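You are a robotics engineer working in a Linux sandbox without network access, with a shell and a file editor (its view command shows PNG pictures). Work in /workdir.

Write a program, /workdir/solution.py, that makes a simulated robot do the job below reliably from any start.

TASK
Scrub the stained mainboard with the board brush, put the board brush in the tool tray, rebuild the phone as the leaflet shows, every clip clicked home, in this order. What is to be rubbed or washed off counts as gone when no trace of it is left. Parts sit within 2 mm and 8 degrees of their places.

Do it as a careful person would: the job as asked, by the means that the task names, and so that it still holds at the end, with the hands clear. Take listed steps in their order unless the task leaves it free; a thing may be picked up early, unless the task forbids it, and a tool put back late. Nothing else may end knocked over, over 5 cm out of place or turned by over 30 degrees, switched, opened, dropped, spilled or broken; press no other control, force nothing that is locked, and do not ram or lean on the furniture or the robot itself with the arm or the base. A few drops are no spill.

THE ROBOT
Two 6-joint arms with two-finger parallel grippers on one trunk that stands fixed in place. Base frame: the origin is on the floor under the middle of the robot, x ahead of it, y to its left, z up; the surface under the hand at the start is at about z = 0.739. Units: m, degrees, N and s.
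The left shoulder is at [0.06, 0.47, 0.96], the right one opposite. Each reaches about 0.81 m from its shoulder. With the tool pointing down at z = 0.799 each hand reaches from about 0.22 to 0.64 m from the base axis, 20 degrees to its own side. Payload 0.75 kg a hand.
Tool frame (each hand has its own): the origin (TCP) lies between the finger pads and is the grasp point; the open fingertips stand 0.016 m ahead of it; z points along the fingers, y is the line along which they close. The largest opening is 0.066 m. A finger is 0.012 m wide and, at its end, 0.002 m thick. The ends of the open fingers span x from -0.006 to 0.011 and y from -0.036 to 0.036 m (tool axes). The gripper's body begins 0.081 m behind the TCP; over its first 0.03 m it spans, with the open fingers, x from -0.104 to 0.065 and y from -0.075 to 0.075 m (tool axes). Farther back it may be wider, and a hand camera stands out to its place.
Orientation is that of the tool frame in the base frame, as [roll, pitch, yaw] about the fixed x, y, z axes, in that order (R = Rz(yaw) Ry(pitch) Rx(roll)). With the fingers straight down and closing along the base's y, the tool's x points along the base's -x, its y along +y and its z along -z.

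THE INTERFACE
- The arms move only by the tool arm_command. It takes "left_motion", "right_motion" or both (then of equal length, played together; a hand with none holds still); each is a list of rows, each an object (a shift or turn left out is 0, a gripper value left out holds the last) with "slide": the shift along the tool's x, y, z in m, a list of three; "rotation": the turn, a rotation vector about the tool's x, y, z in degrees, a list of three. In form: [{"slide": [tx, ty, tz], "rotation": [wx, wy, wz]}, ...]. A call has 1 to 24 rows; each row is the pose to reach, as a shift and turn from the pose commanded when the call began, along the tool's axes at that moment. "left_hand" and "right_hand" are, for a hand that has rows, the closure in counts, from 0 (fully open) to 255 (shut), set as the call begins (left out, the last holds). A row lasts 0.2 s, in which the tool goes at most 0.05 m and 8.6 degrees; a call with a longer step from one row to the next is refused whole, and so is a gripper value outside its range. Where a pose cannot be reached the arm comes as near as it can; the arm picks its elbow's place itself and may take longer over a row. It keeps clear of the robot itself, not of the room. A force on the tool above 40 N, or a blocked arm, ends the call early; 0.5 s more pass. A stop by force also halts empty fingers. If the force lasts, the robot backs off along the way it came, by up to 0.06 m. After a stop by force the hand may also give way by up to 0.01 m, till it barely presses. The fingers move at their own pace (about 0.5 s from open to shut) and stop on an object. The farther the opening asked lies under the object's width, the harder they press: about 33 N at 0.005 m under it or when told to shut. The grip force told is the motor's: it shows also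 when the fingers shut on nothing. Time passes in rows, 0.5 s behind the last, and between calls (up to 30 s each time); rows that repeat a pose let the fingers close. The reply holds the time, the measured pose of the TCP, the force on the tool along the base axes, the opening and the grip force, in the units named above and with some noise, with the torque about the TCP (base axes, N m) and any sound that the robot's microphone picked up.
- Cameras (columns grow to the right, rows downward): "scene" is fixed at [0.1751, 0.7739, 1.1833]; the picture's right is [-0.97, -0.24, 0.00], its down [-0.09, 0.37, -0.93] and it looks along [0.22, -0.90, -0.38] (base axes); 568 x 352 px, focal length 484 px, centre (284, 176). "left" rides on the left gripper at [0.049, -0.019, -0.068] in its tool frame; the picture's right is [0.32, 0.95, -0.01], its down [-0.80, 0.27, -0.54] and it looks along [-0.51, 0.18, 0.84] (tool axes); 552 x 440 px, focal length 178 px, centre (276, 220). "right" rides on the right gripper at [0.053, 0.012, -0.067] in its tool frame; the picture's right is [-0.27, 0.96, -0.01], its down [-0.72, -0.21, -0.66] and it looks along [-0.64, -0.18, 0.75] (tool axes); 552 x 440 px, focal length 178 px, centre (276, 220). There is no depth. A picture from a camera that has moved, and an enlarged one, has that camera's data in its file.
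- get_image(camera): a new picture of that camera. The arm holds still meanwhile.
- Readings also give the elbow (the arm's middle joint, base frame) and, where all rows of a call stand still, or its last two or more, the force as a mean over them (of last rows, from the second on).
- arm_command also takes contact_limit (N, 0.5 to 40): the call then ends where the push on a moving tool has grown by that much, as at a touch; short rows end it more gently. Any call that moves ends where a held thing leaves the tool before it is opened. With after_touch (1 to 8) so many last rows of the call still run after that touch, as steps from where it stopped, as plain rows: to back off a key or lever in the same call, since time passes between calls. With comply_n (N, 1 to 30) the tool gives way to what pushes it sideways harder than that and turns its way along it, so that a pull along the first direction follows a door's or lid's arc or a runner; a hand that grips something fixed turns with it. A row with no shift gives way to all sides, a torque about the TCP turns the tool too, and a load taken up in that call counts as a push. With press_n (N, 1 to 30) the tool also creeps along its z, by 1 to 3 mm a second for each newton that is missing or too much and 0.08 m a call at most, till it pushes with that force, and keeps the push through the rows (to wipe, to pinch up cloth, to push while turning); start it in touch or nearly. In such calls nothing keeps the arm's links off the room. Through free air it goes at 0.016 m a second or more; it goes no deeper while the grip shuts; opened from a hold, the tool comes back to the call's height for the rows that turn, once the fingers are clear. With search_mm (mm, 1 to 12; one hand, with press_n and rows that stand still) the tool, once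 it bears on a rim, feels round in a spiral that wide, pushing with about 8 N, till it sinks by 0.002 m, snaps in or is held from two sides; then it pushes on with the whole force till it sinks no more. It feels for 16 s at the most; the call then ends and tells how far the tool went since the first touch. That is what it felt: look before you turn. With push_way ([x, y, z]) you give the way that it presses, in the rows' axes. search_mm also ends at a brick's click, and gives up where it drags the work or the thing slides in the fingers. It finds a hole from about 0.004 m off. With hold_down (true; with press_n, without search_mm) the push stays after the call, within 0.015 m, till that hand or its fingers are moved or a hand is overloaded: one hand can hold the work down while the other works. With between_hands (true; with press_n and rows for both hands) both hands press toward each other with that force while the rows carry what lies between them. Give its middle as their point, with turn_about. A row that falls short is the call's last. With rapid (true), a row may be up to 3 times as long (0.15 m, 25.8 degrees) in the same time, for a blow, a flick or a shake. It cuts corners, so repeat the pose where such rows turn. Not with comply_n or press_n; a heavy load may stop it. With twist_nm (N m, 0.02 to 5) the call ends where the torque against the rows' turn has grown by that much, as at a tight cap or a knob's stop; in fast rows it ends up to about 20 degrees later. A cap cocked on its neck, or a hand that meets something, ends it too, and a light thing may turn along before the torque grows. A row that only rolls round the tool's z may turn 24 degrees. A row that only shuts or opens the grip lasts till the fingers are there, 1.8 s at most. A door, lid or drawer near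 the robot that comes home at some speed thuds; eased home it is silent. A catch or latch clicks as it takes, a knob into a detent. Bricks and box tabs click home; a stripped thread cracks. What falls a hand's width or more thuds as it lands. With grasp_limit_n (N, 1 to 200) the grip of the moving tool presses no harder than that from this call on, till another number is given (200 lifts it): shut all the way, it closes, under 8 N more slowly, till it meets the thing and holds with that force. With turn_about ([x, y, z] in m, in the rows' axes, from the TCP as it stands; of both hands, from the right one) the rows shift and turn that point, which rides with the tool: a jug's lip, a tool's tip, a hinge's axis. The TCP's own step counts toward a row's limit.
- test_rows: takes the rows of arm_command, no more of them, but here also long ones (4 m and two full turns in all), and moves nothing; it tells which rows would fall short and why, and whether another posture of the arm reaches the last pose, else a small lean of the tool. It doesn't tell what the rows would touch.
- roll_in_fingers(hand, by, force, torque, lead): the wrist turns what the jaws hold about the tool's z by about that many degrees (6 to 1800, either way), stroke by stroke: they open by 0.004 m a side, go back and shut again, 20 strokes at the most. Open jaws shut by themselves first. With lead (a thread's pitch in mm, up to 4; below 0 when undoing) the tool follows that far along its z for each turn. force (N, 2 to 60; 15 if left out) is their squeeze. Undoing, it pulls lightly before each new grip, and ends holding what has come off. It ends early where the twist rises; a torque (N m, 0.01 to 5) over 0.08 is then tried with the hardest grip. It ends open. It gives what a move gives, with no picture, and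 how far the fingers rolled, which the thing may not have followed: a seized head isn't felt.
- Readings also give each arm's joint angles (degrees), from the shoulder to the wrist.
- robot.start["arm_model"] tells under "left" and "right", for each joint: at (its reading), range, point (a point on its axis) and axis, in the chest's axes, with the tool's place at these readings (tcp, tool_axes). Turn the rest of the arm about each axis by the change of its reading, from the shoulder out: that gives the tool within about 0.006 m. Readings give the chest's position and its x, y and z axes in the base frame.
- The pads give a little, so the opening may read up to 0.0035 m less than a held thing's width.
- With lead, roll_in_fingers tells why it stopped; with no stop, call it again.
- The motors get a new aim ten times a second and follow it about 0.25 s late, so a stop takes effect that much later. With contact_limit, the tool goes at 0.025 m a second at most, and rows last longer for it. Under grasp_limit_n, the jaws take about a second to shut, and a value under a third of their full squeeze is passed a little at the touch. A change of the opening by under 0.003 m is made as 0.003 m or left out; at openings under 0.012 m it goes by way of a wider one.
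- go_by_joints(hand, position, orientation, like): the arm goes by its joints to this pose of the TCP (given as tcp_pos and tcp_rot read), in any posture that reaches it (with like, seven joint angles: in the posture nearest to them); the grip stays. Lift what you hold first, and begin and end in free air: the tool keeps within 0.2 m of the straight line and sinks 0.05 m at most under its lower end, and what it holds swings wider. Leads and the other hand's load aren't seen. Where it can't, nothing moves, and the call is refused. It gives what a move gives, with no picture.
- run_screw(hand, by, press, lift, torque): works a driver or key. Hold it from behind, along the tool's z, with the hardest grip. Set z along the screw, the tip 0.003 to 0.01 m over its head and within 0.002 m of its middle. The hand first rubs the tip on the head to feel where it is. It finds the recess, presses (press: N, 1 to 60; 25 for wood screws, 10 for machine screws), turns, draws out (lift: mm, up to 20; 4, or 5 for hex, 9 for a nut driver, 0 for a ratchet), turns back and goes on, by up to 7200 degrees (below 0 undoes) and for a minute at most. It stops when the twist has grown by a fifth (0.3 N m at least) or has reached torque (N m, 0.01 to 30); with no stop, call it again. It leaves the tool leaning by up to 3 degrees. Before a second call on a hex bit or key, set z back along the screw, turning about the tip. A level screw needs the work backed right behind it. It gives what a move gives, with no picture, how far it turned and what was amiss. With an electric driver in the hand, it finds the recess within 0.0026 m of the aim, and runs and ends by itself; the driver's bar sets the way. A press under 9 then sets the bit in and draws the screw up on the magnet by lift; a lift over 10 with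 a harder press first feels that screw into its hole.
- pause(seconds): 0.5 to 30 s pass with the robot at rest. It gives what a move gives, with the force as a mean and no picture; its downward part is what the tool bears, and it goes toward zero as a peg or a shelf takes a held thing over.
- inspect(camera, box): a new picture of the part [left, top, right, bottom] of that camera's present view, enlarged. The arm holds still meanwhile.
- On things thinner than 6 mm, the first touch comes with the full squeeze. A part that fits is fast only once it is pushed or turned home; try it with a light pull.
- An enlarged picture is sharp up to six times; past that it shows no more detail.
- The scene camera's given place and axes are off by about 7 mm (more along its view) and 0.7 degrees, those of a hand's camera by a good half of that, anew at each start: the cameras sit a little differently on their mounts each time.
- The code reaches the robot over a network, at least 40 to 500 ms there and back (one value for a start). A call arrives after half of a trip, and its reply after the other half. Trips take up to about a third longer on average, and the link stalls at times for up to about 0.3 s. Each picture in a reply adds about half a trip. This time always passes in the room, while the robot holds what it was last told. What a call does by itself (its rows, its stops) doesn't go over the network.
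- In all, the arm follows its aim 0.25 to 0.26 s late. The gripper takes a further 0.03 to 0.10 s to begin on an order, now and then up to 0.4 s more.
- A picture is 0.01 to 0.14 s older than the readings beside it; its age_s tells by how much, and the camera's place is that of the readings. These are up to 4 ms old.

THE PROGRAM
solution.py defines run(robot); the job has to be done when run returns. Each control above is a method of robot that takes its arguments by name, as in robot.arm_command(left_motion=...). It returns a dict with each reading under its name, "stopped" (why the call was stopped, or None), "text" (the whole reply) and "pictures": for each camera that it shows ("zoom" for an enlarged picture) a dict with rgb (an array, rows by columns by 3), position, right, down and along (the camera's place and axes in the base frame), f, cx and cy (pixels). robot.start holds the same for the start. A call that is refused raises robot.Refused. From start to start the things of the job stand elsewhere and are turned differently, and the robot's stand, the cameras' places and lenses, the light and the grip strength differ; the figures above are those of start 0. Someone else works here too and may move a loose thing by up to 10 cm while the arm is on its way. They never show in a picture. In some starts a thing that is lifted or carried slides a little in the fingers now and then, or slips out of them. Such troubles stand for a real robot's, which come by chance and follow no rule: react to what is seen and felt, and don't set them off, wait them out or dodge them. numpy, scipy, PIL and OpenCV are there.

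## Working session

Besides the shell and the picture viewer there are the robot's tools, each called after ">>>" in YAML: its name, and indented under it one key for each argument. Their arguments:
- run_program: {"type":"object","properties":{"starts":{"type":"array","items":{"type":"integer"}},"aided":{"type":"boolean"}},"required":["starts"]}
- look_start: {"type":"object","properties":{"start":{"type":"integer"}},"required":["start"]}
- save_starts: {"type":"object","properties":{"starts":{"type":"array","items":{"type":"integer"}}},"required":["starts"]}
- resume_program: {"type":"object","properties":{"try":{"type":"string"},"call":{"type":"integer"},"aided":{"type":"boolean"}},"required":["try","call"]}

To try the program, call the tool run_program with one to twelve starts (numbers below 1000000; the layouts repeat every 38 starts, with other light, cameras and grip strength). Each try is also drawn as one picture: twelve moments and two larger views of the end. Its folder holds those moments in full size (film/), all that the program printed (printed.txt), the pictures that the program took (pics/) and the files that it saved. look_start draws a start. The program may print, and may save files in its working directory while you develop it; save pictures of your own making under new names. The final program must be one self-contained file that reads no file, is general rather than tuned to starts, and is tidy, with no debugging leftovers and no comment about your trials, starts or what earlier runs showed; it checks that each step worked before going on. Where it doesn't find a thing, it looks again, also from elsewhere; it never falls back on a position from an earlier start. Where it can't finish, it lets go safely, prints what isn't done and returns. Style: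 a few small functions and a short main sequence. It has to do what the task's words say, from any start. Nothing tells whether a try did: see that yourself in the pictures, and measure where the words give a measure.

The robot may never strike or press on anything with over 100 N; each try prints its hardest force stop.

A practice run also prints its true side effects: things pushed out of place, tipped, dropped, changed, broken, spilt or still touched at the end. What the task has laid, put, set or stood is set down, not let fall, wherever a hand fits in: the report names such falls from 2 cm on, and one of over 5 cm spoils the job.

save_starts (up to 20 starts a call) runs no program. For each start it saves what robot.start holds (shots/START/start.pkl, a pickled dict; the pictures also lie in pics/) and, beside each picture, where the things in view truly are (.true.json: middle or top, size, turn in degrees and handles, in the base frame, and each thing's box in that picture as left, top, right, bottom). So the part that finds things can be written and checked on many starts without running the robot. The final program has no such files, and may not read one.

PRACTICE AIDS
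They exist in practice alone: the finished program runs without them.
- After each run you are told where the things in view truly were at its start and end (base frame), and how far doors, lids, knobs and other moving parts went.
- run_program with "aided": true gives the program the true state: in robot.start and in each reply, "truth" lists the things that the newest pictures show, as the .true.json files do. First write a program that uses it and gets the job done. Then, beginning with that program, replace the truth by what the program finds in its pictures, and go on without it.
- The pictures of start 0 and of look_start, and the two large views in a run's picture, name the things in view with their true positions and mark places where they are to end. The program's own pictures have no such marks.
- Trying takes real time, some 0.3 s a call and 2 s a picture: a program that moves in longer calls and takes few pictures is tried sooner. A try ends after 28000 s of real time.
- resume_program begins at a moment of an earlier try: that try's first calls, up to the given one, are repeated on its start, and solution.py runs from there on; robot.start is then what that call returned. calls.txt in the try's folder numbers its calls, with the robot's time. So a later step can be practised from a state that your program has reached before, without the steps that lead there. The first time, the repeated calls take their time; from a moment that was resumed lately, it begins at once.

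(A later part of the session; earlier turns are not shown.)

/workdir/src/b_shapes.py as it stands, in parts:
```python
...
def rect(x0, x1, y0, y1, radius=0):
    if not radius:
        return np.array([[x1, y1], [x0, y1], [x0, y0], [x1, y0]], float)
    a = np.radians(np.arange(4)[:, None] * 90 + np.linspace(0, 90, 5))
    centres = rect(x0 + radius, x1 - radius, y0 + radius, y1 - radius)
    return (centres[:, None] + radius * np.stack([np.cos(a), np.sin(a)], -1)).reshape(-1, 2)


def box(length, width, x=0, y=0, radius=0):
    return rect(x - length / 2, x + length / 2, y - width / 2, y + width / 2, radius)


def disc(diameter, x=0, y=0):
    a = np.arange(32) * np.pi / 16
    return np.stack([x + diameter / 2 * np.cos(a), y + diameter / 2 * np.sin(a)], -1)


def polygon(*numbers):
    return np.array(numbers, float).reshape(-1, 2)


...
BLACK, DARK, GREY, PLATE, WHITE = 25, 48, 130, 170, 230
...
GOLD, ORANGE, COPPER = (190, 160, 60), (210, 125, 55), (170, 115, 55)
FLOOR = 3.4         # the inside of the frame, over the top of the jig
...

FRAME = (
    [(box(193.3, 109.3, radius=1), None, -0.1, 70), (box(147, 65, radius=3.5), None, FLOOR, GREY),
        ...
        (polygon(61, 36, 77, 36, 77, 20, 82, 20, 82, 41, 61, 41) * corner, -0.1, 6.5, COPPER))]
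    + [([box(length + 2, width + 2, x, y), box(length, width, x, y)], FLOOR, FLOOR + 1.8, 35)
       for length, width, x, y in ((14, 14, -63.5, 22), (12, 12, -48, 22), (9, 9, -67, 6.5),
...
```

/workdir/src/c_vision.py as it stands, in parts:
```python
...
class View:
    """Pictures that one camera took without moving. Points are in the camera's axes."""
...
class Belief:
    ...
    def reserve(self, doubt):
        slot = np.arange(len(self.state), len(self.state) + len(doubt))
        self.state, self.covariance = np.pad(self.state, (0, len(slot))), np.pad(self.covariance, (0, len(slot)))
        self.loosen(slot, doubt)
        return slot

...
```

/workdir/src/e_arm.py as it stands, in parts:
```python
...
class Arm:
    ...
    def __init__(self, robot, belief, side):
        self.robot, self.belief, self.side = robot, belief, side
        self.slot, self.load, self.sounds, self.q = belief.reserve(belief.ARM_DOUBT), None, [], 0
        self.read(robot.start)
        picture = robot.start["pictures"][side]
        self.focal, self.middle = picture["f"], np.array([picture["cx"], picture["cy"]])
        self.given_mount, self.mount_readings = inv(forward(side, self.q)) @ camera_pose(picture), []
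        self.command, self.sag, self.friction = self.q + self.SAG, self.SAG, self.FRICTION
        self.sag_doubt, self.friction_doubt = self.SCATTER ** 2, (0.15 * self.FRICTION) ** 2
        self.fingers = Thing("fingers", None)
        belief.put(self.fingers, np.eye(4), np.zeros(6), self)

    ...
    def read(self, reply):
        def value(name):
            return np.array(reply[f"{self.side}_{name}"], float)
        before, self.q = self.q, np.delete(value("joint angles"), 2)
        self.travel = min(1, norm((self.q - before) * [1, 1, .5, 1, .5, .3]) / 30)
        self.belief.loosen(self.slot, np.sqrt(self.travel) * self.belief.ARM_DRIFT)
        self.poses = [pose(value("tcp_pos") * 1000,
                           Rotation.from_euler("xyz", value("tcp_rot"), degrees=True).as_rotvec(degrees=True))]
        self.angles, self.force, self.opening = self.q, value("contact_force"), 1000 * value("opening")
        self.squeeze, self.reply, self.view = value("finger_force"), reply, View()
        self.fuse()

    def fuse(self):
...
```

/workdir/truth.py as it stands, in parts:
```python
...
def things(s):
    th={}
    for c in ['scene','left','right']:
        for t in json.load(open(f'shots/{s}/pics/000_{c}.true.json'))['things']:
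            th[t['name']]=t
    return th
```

```bash
cd /workdir && cat x_common.py x_hand.py x5.py f2.py mk.sh lt.sh lg.py off.py truth.py
```

```text
say=DEBUG.say
def tpose(n):
    t=DEBUG.truth[n];return pose(np.r_[t['centre'][:2],t['foot_top_z'][0]]*1000,t['yaw']*Z)
def radial(A,p): return heading(p-SHOULDER[A.side])
def reachable(A,T,lim=62):
    while A.joints_for(T)[1]>lim: T=pose(-5*unit((T[:3,3]-SHOULDER[A.side])*[1,1,0]))@T
    return T
def viewpose(A,p,yaw,lean,dist): return reachable(A,hand_pose(p,radial(A,p)+yaw,lean)@pose([-8,0,-dist]))
def park(A): A.swing(hand_pose([330,400 if A.side=='left' else -400,930],0))
def calib_fingers(A,p):
    A.go(viewpose(A,p,0,0,70))
    for o in (66,128*66/255,31*66/255):
        A.grip(o);A.fingers.shape=Fingers(round(o/66*255)*66/255-.1)
        for y in ((-1,1) if o>30 else (0,)): A.snap(apply(A.tool,TIP+[0,y*o/2,-5]),45)
        A.see(A.fingers)
def calib_frame(A,F):
    c=F.pose[:3,3]
    for yaw,lean,d in ((0,10,130),(-70,0,90),(60,15,70),(0,35,70),(0,-10,60)):
        A.go(viewpose(A,c,yaw,lean,d),opening=66)
        for x in(-45,45): A.snap(apply(F.pose,[x,0,0]),110)
        A.see(F,.55,within=40)
def setup(robot,sides='lr'):
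    robot=DEBUG.wrap(robot);B=Belief(741)
    L=Arm(robot,B,'left');R=Arm(robot,B,'right')
    F=Thing('phone frame',Shape(FRAME));T=tpose('phone frame');B.state[0]=T[2,3]-JIG;B.covariance[0,0]=1
    B.put(F,T,[.5,.5,0,.02,.02,.5])
    for A,O,n in((R,L,'flat battery'),(L,R,'charging board')):
        if A.side[0] not in sides: continue
        park(O);A.swing(viewpose(A,tpose(n)[:3,3],0,0,200));A.snap()
        calib_fingers(A,np.array([330,150 if A is L else -150,B.table]));calib_frame(A,F)
        say('cal',B.state[A.slot],B.table,as_vector(F.pose))
    return robot,B,L,R,F

SEAT={'selfie camera':(-67,6.5,FLOOR),'coin motor':(-67,-24,FLOOR),'earpiece':(-67,-8,FLOOR),'wide camera':(-48,22,FLOOR),'main camera':(-63.5,22,FLOOR),
'stained mainboard':(-29.7,0,FLOOR),'loudspeaker':(62.75,18.5,FLOOR),'charging board':(62.75,-14.5,FLOOR),'flat battery':(13.25,4.25,FLOOR),'link ribbon':(26.2,-28.4,FLOOR+2.6),
'board shield':(-42,0,FLOOR+2.9),'fingerprint sensor':(-35.7,0,FLOOR+4.1),'back cover':(0,0,8.8),'camera bezel':(-55.6,21.8,10.4)}
def settle(A,T,tol=(.4,.4,.5),rise=6,tries=8,point=TIP):
    bias=np.zeros(3);u=spin(radial(A,T[:3,3])*Z)[:3,:3];log=[]
    for i in range(tries):
        G=pose(bias)@T
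        A.go(pose(rise*Z)@G,G,pace=3)
        e=apply(T,point)-apply(A.tool,point);log.append(u.T@e)
        if (abs(log[-1])<tol).all(): break
        bias+=e/(i+1.5)
    say('settle',*log)
def press(A,T,forces):
    q=A.joints_for(T)
    for f in forces:
        c=q+A.SAG+np.degrees(jacobian(A.side,q)[:3].T@(T[:3,:3].T@(-f*Z)))/A.STIFFNESS;A.send([(c+A.command)/2,c,c])
        say('press',f,'tip',A.tip-apply(T,TIP),'F',A.force)
def grasp_pose(A,P,at,turns,lean):
    """closing axis = part's y turned by one of turns"""
    p=apply(P,at);rad=radial(A,p)
    yaw=min([heading(P[:,0])+t for t in turns],key=lambda y:abs(wrap(y-rad)))
    return hand_pose(p,yaw,lean)
def look(A,th,size=None,**k):
    P=A.tool@th.pose if th.hand else th.pose
    A.snap(apply(P,th.shape.face*Z),size or 2*th.shape.radius+15);return A.see(th,**k)
def corners(shape,least=0):
    lo,hi=np.minimum(shape.low,-least),np.maximum(shape.high,least)
    return np.c_[rect(lo[0],hi[0],lo[1],hi[1]),np.zeros(4)]
def travel(A,T,**k):
    h=A.belief.table+48
    up=lambda T: pose(max(0,h-apply(T,TIP)[2])*Z)@T
    a,b=up(A.tool),up(T);path=route(A,a,b)
    A.go(a,*path,T,**k)
def truth(n):
    t=DEBUG.truth[n];return t['centre'],t['yaw'],t['tilt'],t['foot_top_z']
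def pick(A,th,G,w,extra=9,down=0,limit=15,across=.7):
    B=A.belief
    travel(A,pose(35*Z)@th.pose@G,opening=min(66,w+extra));look(A,th,within=6)
    A.go(pose(9*Z)@level(th.pose)@G);look(A,th)
    P=inv(G)@th.pose
    pts=TIP+np.c_[box(10,w),np.zeros(4)]
    A.steer(pose(7*Z)@level(th.pose)@G,pts,across,2)
    if down:
        A.go(pose(-1*Z)@level(th.pose)@G,pace=4);A.push(level(th.pose)@G,-down*Z)
    else:
        A.go(level(th.pose)@G,pace=4);A.steer(level(th.pose)@G,pts,across,.5)
    look(A,th)
    H=inv(A.tool)@th.pose;say('before',as_vector(G@H),truth(th.name),A.force)
    A.grip(0,6,grasp_limit_n=limit);say('opening',A.opening,A.squeeze,A.force)
    if A.opening<w-3: raise Trouble('empty')
    B.put(th,H,[.7,.7,.3,1,1,2],A);A.load=th;look(A,th)
    A.go(pose(25*Z)@A.tool,pace=8);B.loosen(th.slot,[.3,.3,.2,2,2,1]);look(A,th);say('held',as_vector(G@th.pose),A.opening,truth(th.name))
def setdown(A,th,P,down=2):
    B=A.belief
    travel(A,pose(10*Z)@P@inv(th.pose));look(A,th)
    A.go(pose(1*Z)@P@inv(th.pose),pace=4)
    A.steer(pose(1.2*Z)@P@inv(th.pose),apply(th.pose,corners(th.shape)),2,.8)
    P=A.tool@th.pose;A.grip(A.opening+6,3);A.load=None;B.put(th,level(pose(-Z)@P),[1,1,1,.1,.1,2])
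    A.go(pose(25*Z)@A.tool,pace=8);look(A,th);say('set down',as_vector(inv(P)@th.pose),truth(th.name))
def bestgrasp(A,Ps,x,y,yaws,low,mid,leans=LEANS):
    o=[(sum(strain(A,P@pinch(x,y,t,l,low,mid)) for P in Ps),t,l) for t in yaws for l in leans]
    c,t,l=min(o);say('grasp',c,t,l);return pinch(x,y,t,l,low,mid)
def run(robot):
    robot,B,L,R,F=setup(robot,'l');A=L
    for o,lean in ((20,0),(20,10),(20,20),(20,30),(20,40),(20,-10),(20,-20),(20,-30),(0,-30),(0,0),(0,30)):
        p=apply(F.pose,[13,4,FLOOR])
        T=hand_pose(p+5*abs(np.sin(np.radians(lean)))*Z,radial(A,p)+(0 if lean>=0 else 140),lean)
        travel(A,pose(25*Z)@T,opening=o);A.snap(p,100);A.see(F)
        A.go(pose(5*Z)@T);A.steer(pose(5*Z)@T,TIP+np.c_[box(10,10),np.zeros(4)],.25,.6);A.snap(p,90);A.see(F);out=[]
        for f in (6,12,18,30,5):
            A.push(T,-f*Z);A.snap(p,90);A.view.screen_off([apply(inv(A.mount),b) for b in Fingers(A.opening).blades(60)])
            Tc,H,S=B.expect(A,F);qq,m,_=fit(A.view,F.shape,Tc,np.diag([1,1,1,.5,.5,.3])**2)
            tool=inv(A.mount@Tc@nudge(m))
            out.append(np.array([(inv(F.pose)@A.tool)[2,3]-FLOOR,tool[2,3]-FLOOR,A.force[2]]))
        say('touch',o,lean,'%.1f'%hand_angles(tool)[1],*out)
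        A.go(pose(15*Z)@A.tool,pace=6)
from solution import *
from truth import things
import pickle,time
def tp(t): return pose(np.r_[t['centre'][:2],t['foot_top_z'][0]]*1000,t['yaw']*Z)
class Rb: pass
out=[];DEBUG.say=lambda *a: out.append(a)
parts=phone_parts();print('  ',*[p.name[:8].ljust(8) for p in parts])
for k in range(38):
    th=things(k)
    if 'phone frame' not in th: continue
    r=Rb();r.start=pickle.load(open(f'shots/{k}/start.pkl','rb'));B=Belief(740);arms=[Arm(r,B,s) for s in ('left','right')]
    F=tp(th['phone frame']);b=tp(th['board brush']);o=[]
    stops=[pose(apply(b,[x,0,0]),y*Z) for x in (-60,0,60) for y in range(0,360,15)]
    for p in parts:
        if p.name not in th: o.append(' '*8);continue
        p.pose=tp(th[p.name])
        try: plan(arms,p,[F@s for s in p.seats],stops);a=out[-1];o.append(('%s%s%.1f'%(a[2][0],'*' if a[3] else ' ',a[6].sum())).ljust(8))
        except Trouble: o.append('XXXXXXX ')
    print('%2d'%k,*o)
#!/bin/bash
# usage: mk.sh experiment.py
cd /workdir; cat src/a_math.py src/b_shapes.py src/c_vision.py src/d_parts.py src/e_arm.py src/f_plan.py src/z_debug.py "$@" > solution.py; python3 -c "import solution"
#!/bin/bash
# last log (or run given), without sd column
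d=$(ls -d /workdir/runs/$1* | tail -1); sed 's/ sd .*//; s/  */ /g; s/np.float64//g' $d/log.txt | cut -c1-${W:-200} | grep -v "${V:-zzzz}" | sed -n "${R:-1,80}p"
"""python3 lg.py RUN fits a b | pics a b | pic list"""
import sys,pickle,glob,cv2,numpy as np
from mont import mont
def rundir(r): return sorted(glob.glob('/workdir/runs/'+(r if '_' in r else '%03d_*'%int(r))))[0]
def load(r):
    f=open(rundir(r)+'/log.pkl','rb');L=[]
    try:
        while 1: L.append(pickle.load(f))
    except Exception: return L
def ids(a):
    o=[]
    for s in a.split(','):
        p=list(map(int,s.split('-')));o+=range(p[0],p[-1]+1)
    return o
if __name__=='__main__':
    L=load(sys.argv[1]);I=ids(sys.argv[3]);sc=float(sys.argv[4]) if len(sys.argv)>4 else 1
    if sys.argv[2]=='fits':
        ims=[cv2.imdecode(l[10],1) for l in L if l[0]=='fit' and l[1] in I];out=mont(ims,min(len(ims),int(1600/300/sc)),sc)
    else:
        P=[l for l in L if l[0]=='pic' and l[1] in I];out=mont([np.uint8(255*(cv2.imdecode(l[5],1)/255)**.8) for l in P],min(len(P),int(1700/552/sc)),sc,[l[1] for l in P])
    cv2.imwrite('/workdir/v/a.png',out)
"""offline helpers: rebuild views from a run's log"""
from solution import *
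import lg
def views(run):
    L=lg.load(run);P={l[1]:l for l in L if l[0]=='pic'};Fs={l[1]:l for l in L if l[0]=='fit'}
    return L,P,Fs
def mkview(P,ids,screens=()):
    v=View()
    for i in ids: p=P[i];v.add(dict(f=p[2],cx=p[3],cy=p[4],rgb=cv2.imdecode(p[5],1)[...,::-1]))
    v.screens=list(screens);v.ids=ids;return v
import json,collections,numpy as np
def things(s):
    th={}
    for c in ['scene','left','right']:
        for t in json.load(open(f'shots/{s}/pics/000_{c}.true.json'))['things']:
            th[t['name']]=t
    return th
```

View /workdir/start0/pics/000_scene.png

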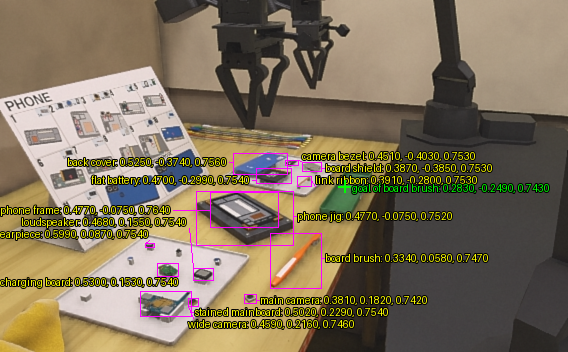

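```bash
cd /workdir && ls v pics runs | head -120; ls runs/002*/ runs/002*/pics | head -40; python3 -c "
from truth import things
for k,v in things(36).items(): print(v)
" | cut -c1-330
```

```text
pics:

runs:
003_start1
004_start8
005_start0
006_start0
007_start35
008_start35
009_start36
010_start36
010_start7
011_start7
012_start36
013_start36
014_start36
015_start36
016_start36
017_start36
017_start7
018_start36
019_start36
020_start36
021_start36
022_start36
023_start36
024_start36
025_start36
026_start36
027_start12
027_start36
028_start36

v:
T35.pkl
T35b.pkl
a.png
b.png
cal_left36.npy
cal_right36.npy
cams36.pkl
fit36.pkl
steps.pkl
{'name': 'board brush', 'centre': [0.294, 0.141, 0.752], 'size': [0.179, 0.015, 0.016], 'yaw': -71.0, 'tilt': 0, 'foot_top_z': [0.744, 0.76], 'box': [299, 46, 439, 150]}
{'name': 'stained mainboard', 'centre': [0.403, 0.383, 0.759], 'size': [0.059, 0.064, 0.003], 'yaw': -81.0, 'tilt': 0, 'foot_top_z': [0.757, 0.761], 'box': [533, 115, 552, 158]}
{'name': 'tool tray', 'centre': [0.35, -0.09, 0.755], 'size': [0.247, 0.061, 0.021], 'yaw': -78.0, 'tilt': 0, 'foot_top_z': [0.744, 0.765], 'box': [149, 135, 291, 232]}
{'name': 'charging board', 'centre': [0.458, 0.316, 0.759], 'size': [0.02, 0.035, 0.004], 'yaw': -66.0, 'tilt': 0, 'foot_top_z': [0.757, 0.761], 'box': [475, 173, 494, 194]}
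{'name': 'flat battery', 'centre': [0.532, -0.136, 0.759], 'size': [0.074, 0.055, 0.005], 'yaw': 81.0, 'tilt': 0, 'foot_top_z': [0.757, 0.762], 'box': [216, 256, 255, 277]}
{'name': 'wide camera', 'centre': [0.373, 0.448, 0.757], 'size': [0.011, 0.011, 0.006], 'yaw': 52.0, 'tilt': 0, 'foot_top_z': [0.754, 0.761]}
{'name': 'loudspeaker', 'centre': [0.395, 0.308, 0.759], 'size': [0.02, 0.027, 0.005], 'yaw': -56.0, 'tilt': 0, 'foot_top_z': [0.757, 0.762], 'box': [480, 134, 505, 157]}
{'name': 'link ribbon', 'centre': [0.453, -0.137, 0.758], 'size': [0.066, 0.006, 0.002], 'yaw': 93.0, 'tilt': 0, 'foot_top_z': [0.757, 0.759], 'box': [210, 236, 235, 245]}
{'name': 'board shield', 'centre': [0.494, -0.242, 0.758], 'size': [0.032, 0.06, 0.001], 'yaw': 88.0, 'tilt': 0, 'foot_top_z': [0.757, 0.758]}
{'name': 'fingerprint sensor', 'centre': [0.401, 0.251, 0.758], 'size': [0.012, 0.012, 0.002], 'yaw': -81.0, 'tilt': 0, 'foot_top_z': [0.757, 0.759], 'box': [440, 157, 450, 166]}
{'name': 'back cover', 'centre': [0.614, -0.186, 0.761], 'size': [0.15, 0.068, 0.002], 'yaw': 83.0, 'tilt': 0, 'foot_top_z': [0.76, 0.762], 'box': [203, 280, 263, 302]}
{'name': 'camera bezel', 'centre': [0.551, -0.243, 0.758], 'size': [0.034, 0.019, 0.002], 'yaw': 85.0, 'tilt': 0, 'foot_top_z': [0.757, 0.759]}
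{'name': 'phone frame', 'centre': [0.474, 0.069, 0.769], 'size': [0.152, 0.07, 0.009], 'yaw': -105.0, 'tilt': 0, 'foot_top_z': [0.764, 0.773], 'box': [284, 213, 353, 246]}
{'name': 'phone jig', 'centre': [0.474, 0.069, 0.757], 'size': [0.194, 0.11, 0.026], 'yaw': -105.0, 'tilt': 0, 'foot_top_z': [0.744, 0.771], 'box': [271, 197, 355, 250]}
{'name': 'small parts tray', 'centre': [0.456, 0.341, 0.752], 'size': [0.24, 0.22, 0.015], 'yaw': -81.0, 'tilt': 0, 'foot_top_z': [0.744, 0.759], 'box': [409, 85, 552, 198]}ls: cannot access 'runs/002*/': No such file or directory
ls: cannot access 'runs/002*/pics': No such file or directory
```

```bash
cd /workdir && ls runs/028_start36 runs/028_start36/film runs/003_start1 runs/003_start1/pics runs/004_start8 runs/005_start0 runs/006_start0| head -100; du -sh runs; df -h /workdir | tail -1
```

```text
runs/003_start1:
pics

runs/003_start1/pics:
000_left.json
000_left.png
000_right.json
000_right.png
000_scene.json
000_scene.png

runs/004_start8:
calls.txt
film
film.png
pics
printed.txt
solution.py

runs/005_start0:
calls.txt
film
film.png
pics
printed.txt
solution.py

runs/006_start0:
calls.txt
film
film.png
pics
printed.txt
solution.py

runs/028_start36:
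calls.txt
film
film.png
log.pkl
log.txt
pics
printed.txt
solution.py

runs/028_start36/film:
00_0s.png
01_28s.png
02_45s.png
03_67s.png
04_84s.png
05_107s.png
06_126s.png
07_158s.png
08_186s.png
09_230s.png
10_270s.png
11_316s.png
774M	runs
/dev/vda        252G  2.3G   79G   3% /
```

```bash
cd /workdir && ls runs/004_start8/pics runs/005_start0/pics runs/006_start0/pics | grep png | tr '\n' ' '; cat mont.py; ls runs/007_start35/pics | grep png | wc -l; ls runs/009_start36/pics | grep png | wc -l;  ls runs/01*/pics -d
```

```text
000_left.png 000_right.png 000_scene.png 001_zoom.png 002_zoom.png 003_zoom.png 004_zoom.png 005_zoom.png 006_zoom.png 007_zoom.png 008_zoom.png 000_left.png 000_right.png 000_scene.png 001_zoom.png 002_zoom.png 003_zoom.png 004_zoom.png 005_zoom.png 006_zoom.png 007_zoom.png 009_right.png 010_zoom.png 011_zoom.png 012_zoom.png 013_zoom.png 014_zoom.png 015_zoom.png 016_zoom.png 017_zoom.png 018_zoom.png 019_zoom.png 020_zoom.png 021_zoom.png 000_left.png 000_right.png 000_scene.png 003_right.png 004_zoom.png 008_right.png 009_zoom.png 012_right.png 013_zoom.png 016_right.png 017_zoom.png 021_right.png 022_zoom.png 025_left.png 026_zoom.png 030_left.png 031_zoom.png 034_left.png 035_zoom.png 038_left.png 039_zoom.png 043_left.png 044_zoom.png 047_left.png 048_zoom.png 051_left.png 052_zoom.png 056_left.png 057_zoom.png 060_left.png 061_zoom.png 065_left.png 066_zoom.png 069_left.png 070_zoom.png import sys,cv2,numpy as np
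def mont(ims,cols,scale=1.0,labels=None):
    h=max(i.shape[0] for i in ims);w=max(i.shape[1] for i in ims)
    rows=(len(ims)+cols-1)//cols
    out=np.zeros((rows*h,cols*w,3),np.uint8)
    for k,i in enumerate(ims):
        if i.ndim==2: i=cv2.cvtColor(i,cv2.COLOR_GRAY2BGR)
        out[k//cols*h:k//cols*h+i.shape[0],k%cols*w:k%cols*w+i.shape[1]]=i
    if scale!=1: out=cv2.resize(out,None,fx=scale,fy=scale,interpolation=cv2.INTER_AREA if scale<1 else cv2.INTER_CUBIC)
    if labels:
        for k,l in enumerate(labels):
            o=(int(k%cols*w*scale)+2,int(k//cols*h*scale)+12)
            cv2.putText(out,str(l),o,0,0.42,(0,0,0),3);cv2.putText(out,str(l),o,0,0.42,(0,255,255),1)
    return out
if __name__=='__main__':
    cols=int(sys.argv[1]);sc=float(sys.argv[2]);fs=sys.argv[3:]
    cv2.imwrite('/workdir/v/a.png',mont([cv2.imread(f) for f in fs],cols,sc,[f.split('/')[-1][:-4] for f in fs]))
73
33
runs/010_start36/pics
runs/010_start7/pics
runs/011_start7/pics
runs/012_start36/pics
runs/013_start36/pics
runs/014_start36/pics
runs/015_start36/pics
runs/016_start36/pics
runs/017_start36/pics
runs/017_start7/pics
runs/018_start36/pics
runs/019_start36/pics
```

View /workdir/runs/028_start36/film.png

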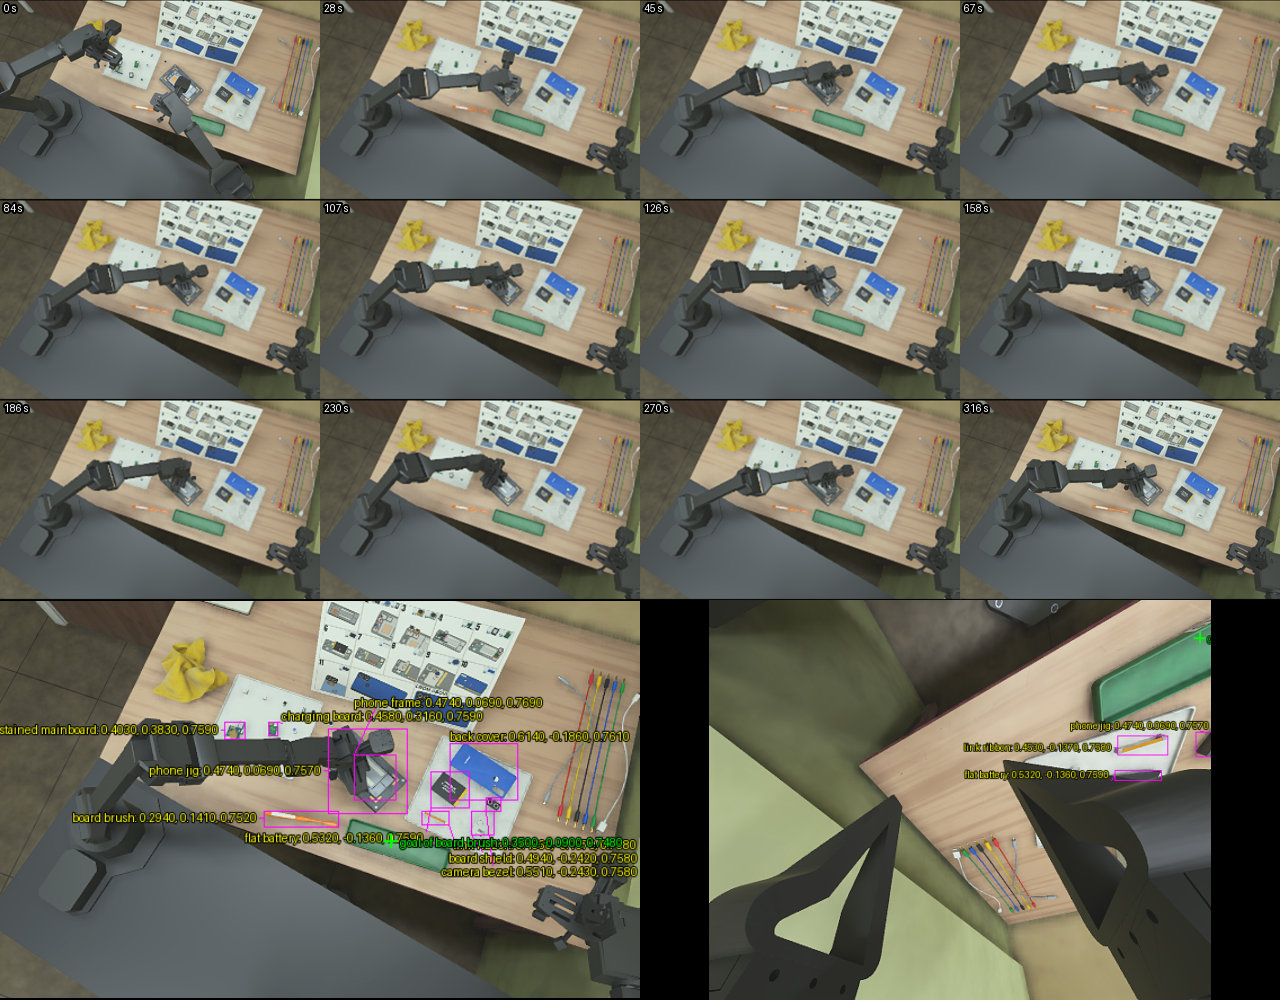

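```bash
cd /workdir && python3 mont.py 5 0.6 runs/005_start0/pics/009_right.png runs/005_start0/pics/01*_zoom.png runs/005_start0/pics/02*_zoom.png
```

```text
(no output)
```

View /workdir/v/a.png

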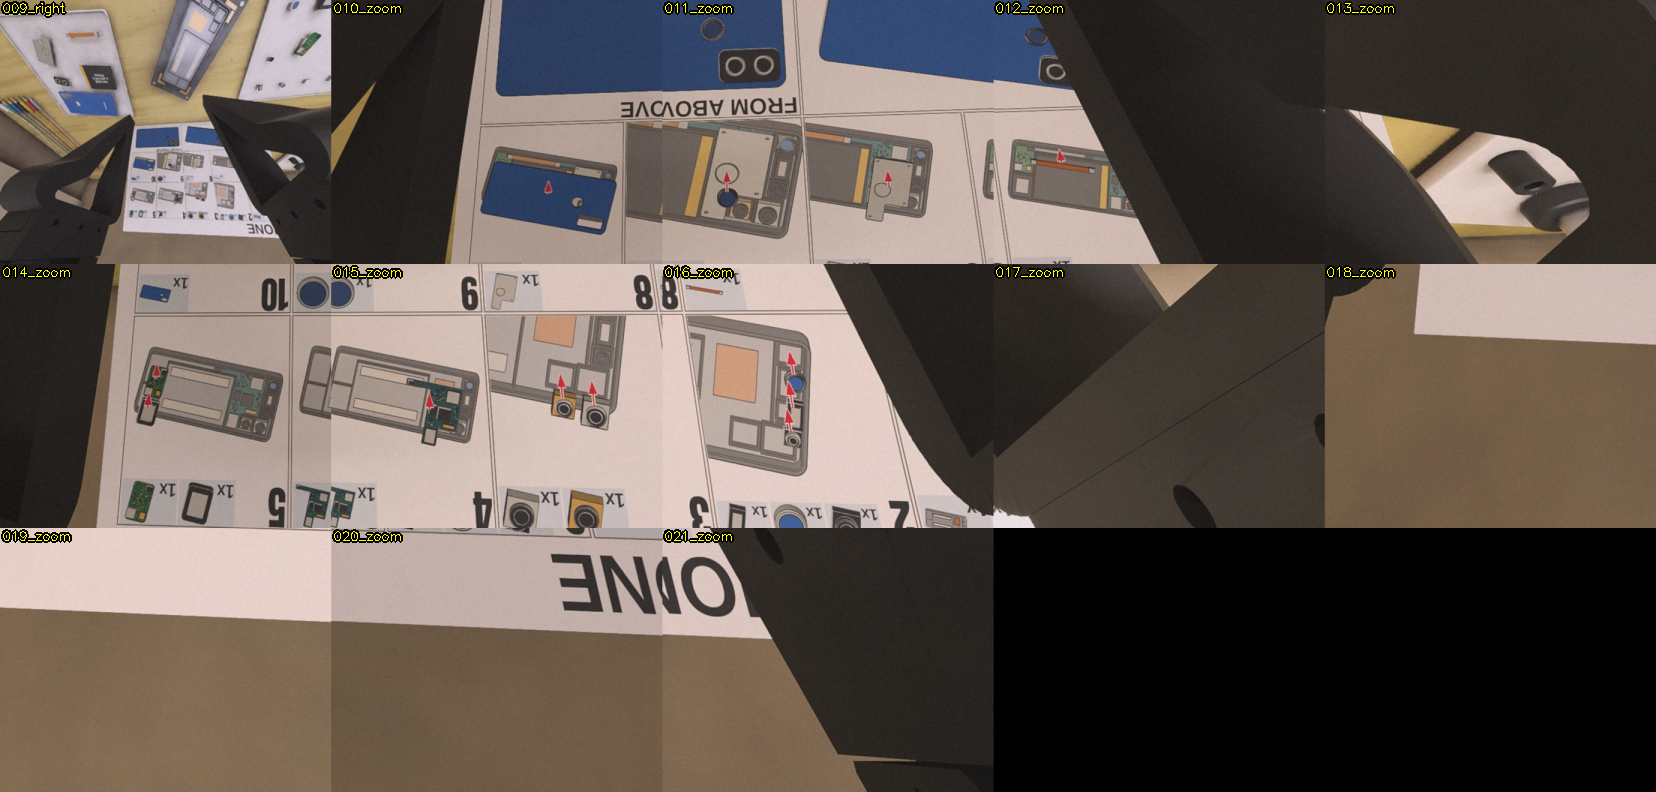

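```bash
cd /workdir && python3 - <<'E'
import re
p='src/b_shapes.py';s=open(p).read()
a=s.index('FRAME = (');b=s.index('    + [([box(length + 2')
s=s[:a]+'''JIG_TOP = [(box(193.3, 109.3, radius=1), None, -0.1, 70)] + [prism for corner in rect(-1, 1, -1, 1) for prism in (
    (disc(5.9, 89, 47) * corner, None, 0.9, PLATE),
    (polygon(61, 36, 77, 36, 77, 20, 82, 20, 82, 41, 61, 41) * corner, -0.1, 6.5, COPPER))]

FRAME = (
    [(box(147, 65, radius=3.5), None, FLOOR, GREY), ([box(152, 70, radius=6), box(147, 65, radius=3.5)], None, 8.8, DARK),
     (rect(-52, -32, -22, 6), None, FLOOR + .02, ORANGE),
     (rect(-20, 46, -19, -9), None, FLOOR + .02, WHITE), (rect(-20, 46, 17, 27), None, FLOOR + .02, WHITE)]
'''+s[b:]
open(p,'w').write(s)
p='src/e_arm.py';s=open(p).read()
s=s.replace('''        self.slot, self.load, self.sounds, self.q = belief.reserve(belief.ARM_DOUBT), None, [], 0''','''        self.slot, self.load, self.clicks, self.q = belief.reserve(belief.ARM_DOUBT), None, 0, 0''')
s=s.replace('''        self.squeeze, self.reply, self.view = value("finger_force"), reply, View()
''','''        self.squeeze, self.reply, self.view = value("finger_force"), reply, View()
        self.clicks += sum(line.count("snap") for line in reply.get("text", "").splitlines() if line.startswith("heard"))
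''')
open(p,'w').write(s)
E
grep -rh "heard" runs/*/log.txt | sort | uniq -c | sort -rn | head; grep -rh "TEXT" runs/*/log.txt | sed 's/^\[[0-9]*\]//' | cut -c1-400 | sort | uniq -c | sort -rn | head -20; python3 lg.py 22 pics 20-28 0.7
```

```text
      1 [72]   TEXT None ['heard: snap']
    200    TEXT None ['stops so far: 2, the hardest at 50 N']
    199    TEXT None ["left joints allow a turn about the tool's z of: [170.0, -170.0]"]
    168    TEXT None ['stops so far: 1, the hardest at 50 N']
      3    TEXT ['stopped in row 3 (right hand): the held thing left the tool; the commanded pose is now the measured one']
      1    TEXT stopped in row 3 (right hand): the held thing left the tool; the commanded pose is now the measured one ['stopped in row 3 (right hand): the held thing left the tool; the commanded pose is now the measured one']
      1    TEXT stopped in row 2 (right hand): the force on the tool passed its limit at 50 N (the readings are from after the stop); the commanded pose is now the measured one ['stops so far: 1, the hardest at 50 N', 'stopped in row 2 (right hand): the force on the tool passed its limit at 50 N (the readings are from after the stop); the commanded pose is now the measured one']
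      1    TEXT stopped in row 1 (right hand): the force on the tool passed its limit at 42 N (the readings are from after the stop); the commanded pose is now the measured one ['stops so far: 2, the hardest at 50 N', 'stopped in row 1 (right hand): the force on the tool passed its limit at 42 N (the readings are from after the stop); the commanded pose is now the measured one']
      1    TEXT ['stopped in row 3 (right hand): the force on the tool passed its limit at 48 N (the readings are from after the stop); the commanded pose is now the measured one']
      1    TEXT None ['heard: snap']
      1    TEXT None ["left joints allow a turn about the tool's z of: [240.0, -100.0]"]
      1    TEXT None ["left joints allow a turn about the tool's z of: [170.0, -180.0]"]
      1    TEXT None ["left joints allow a turn about the tool's z of: [100.0, -240.0]"]
```

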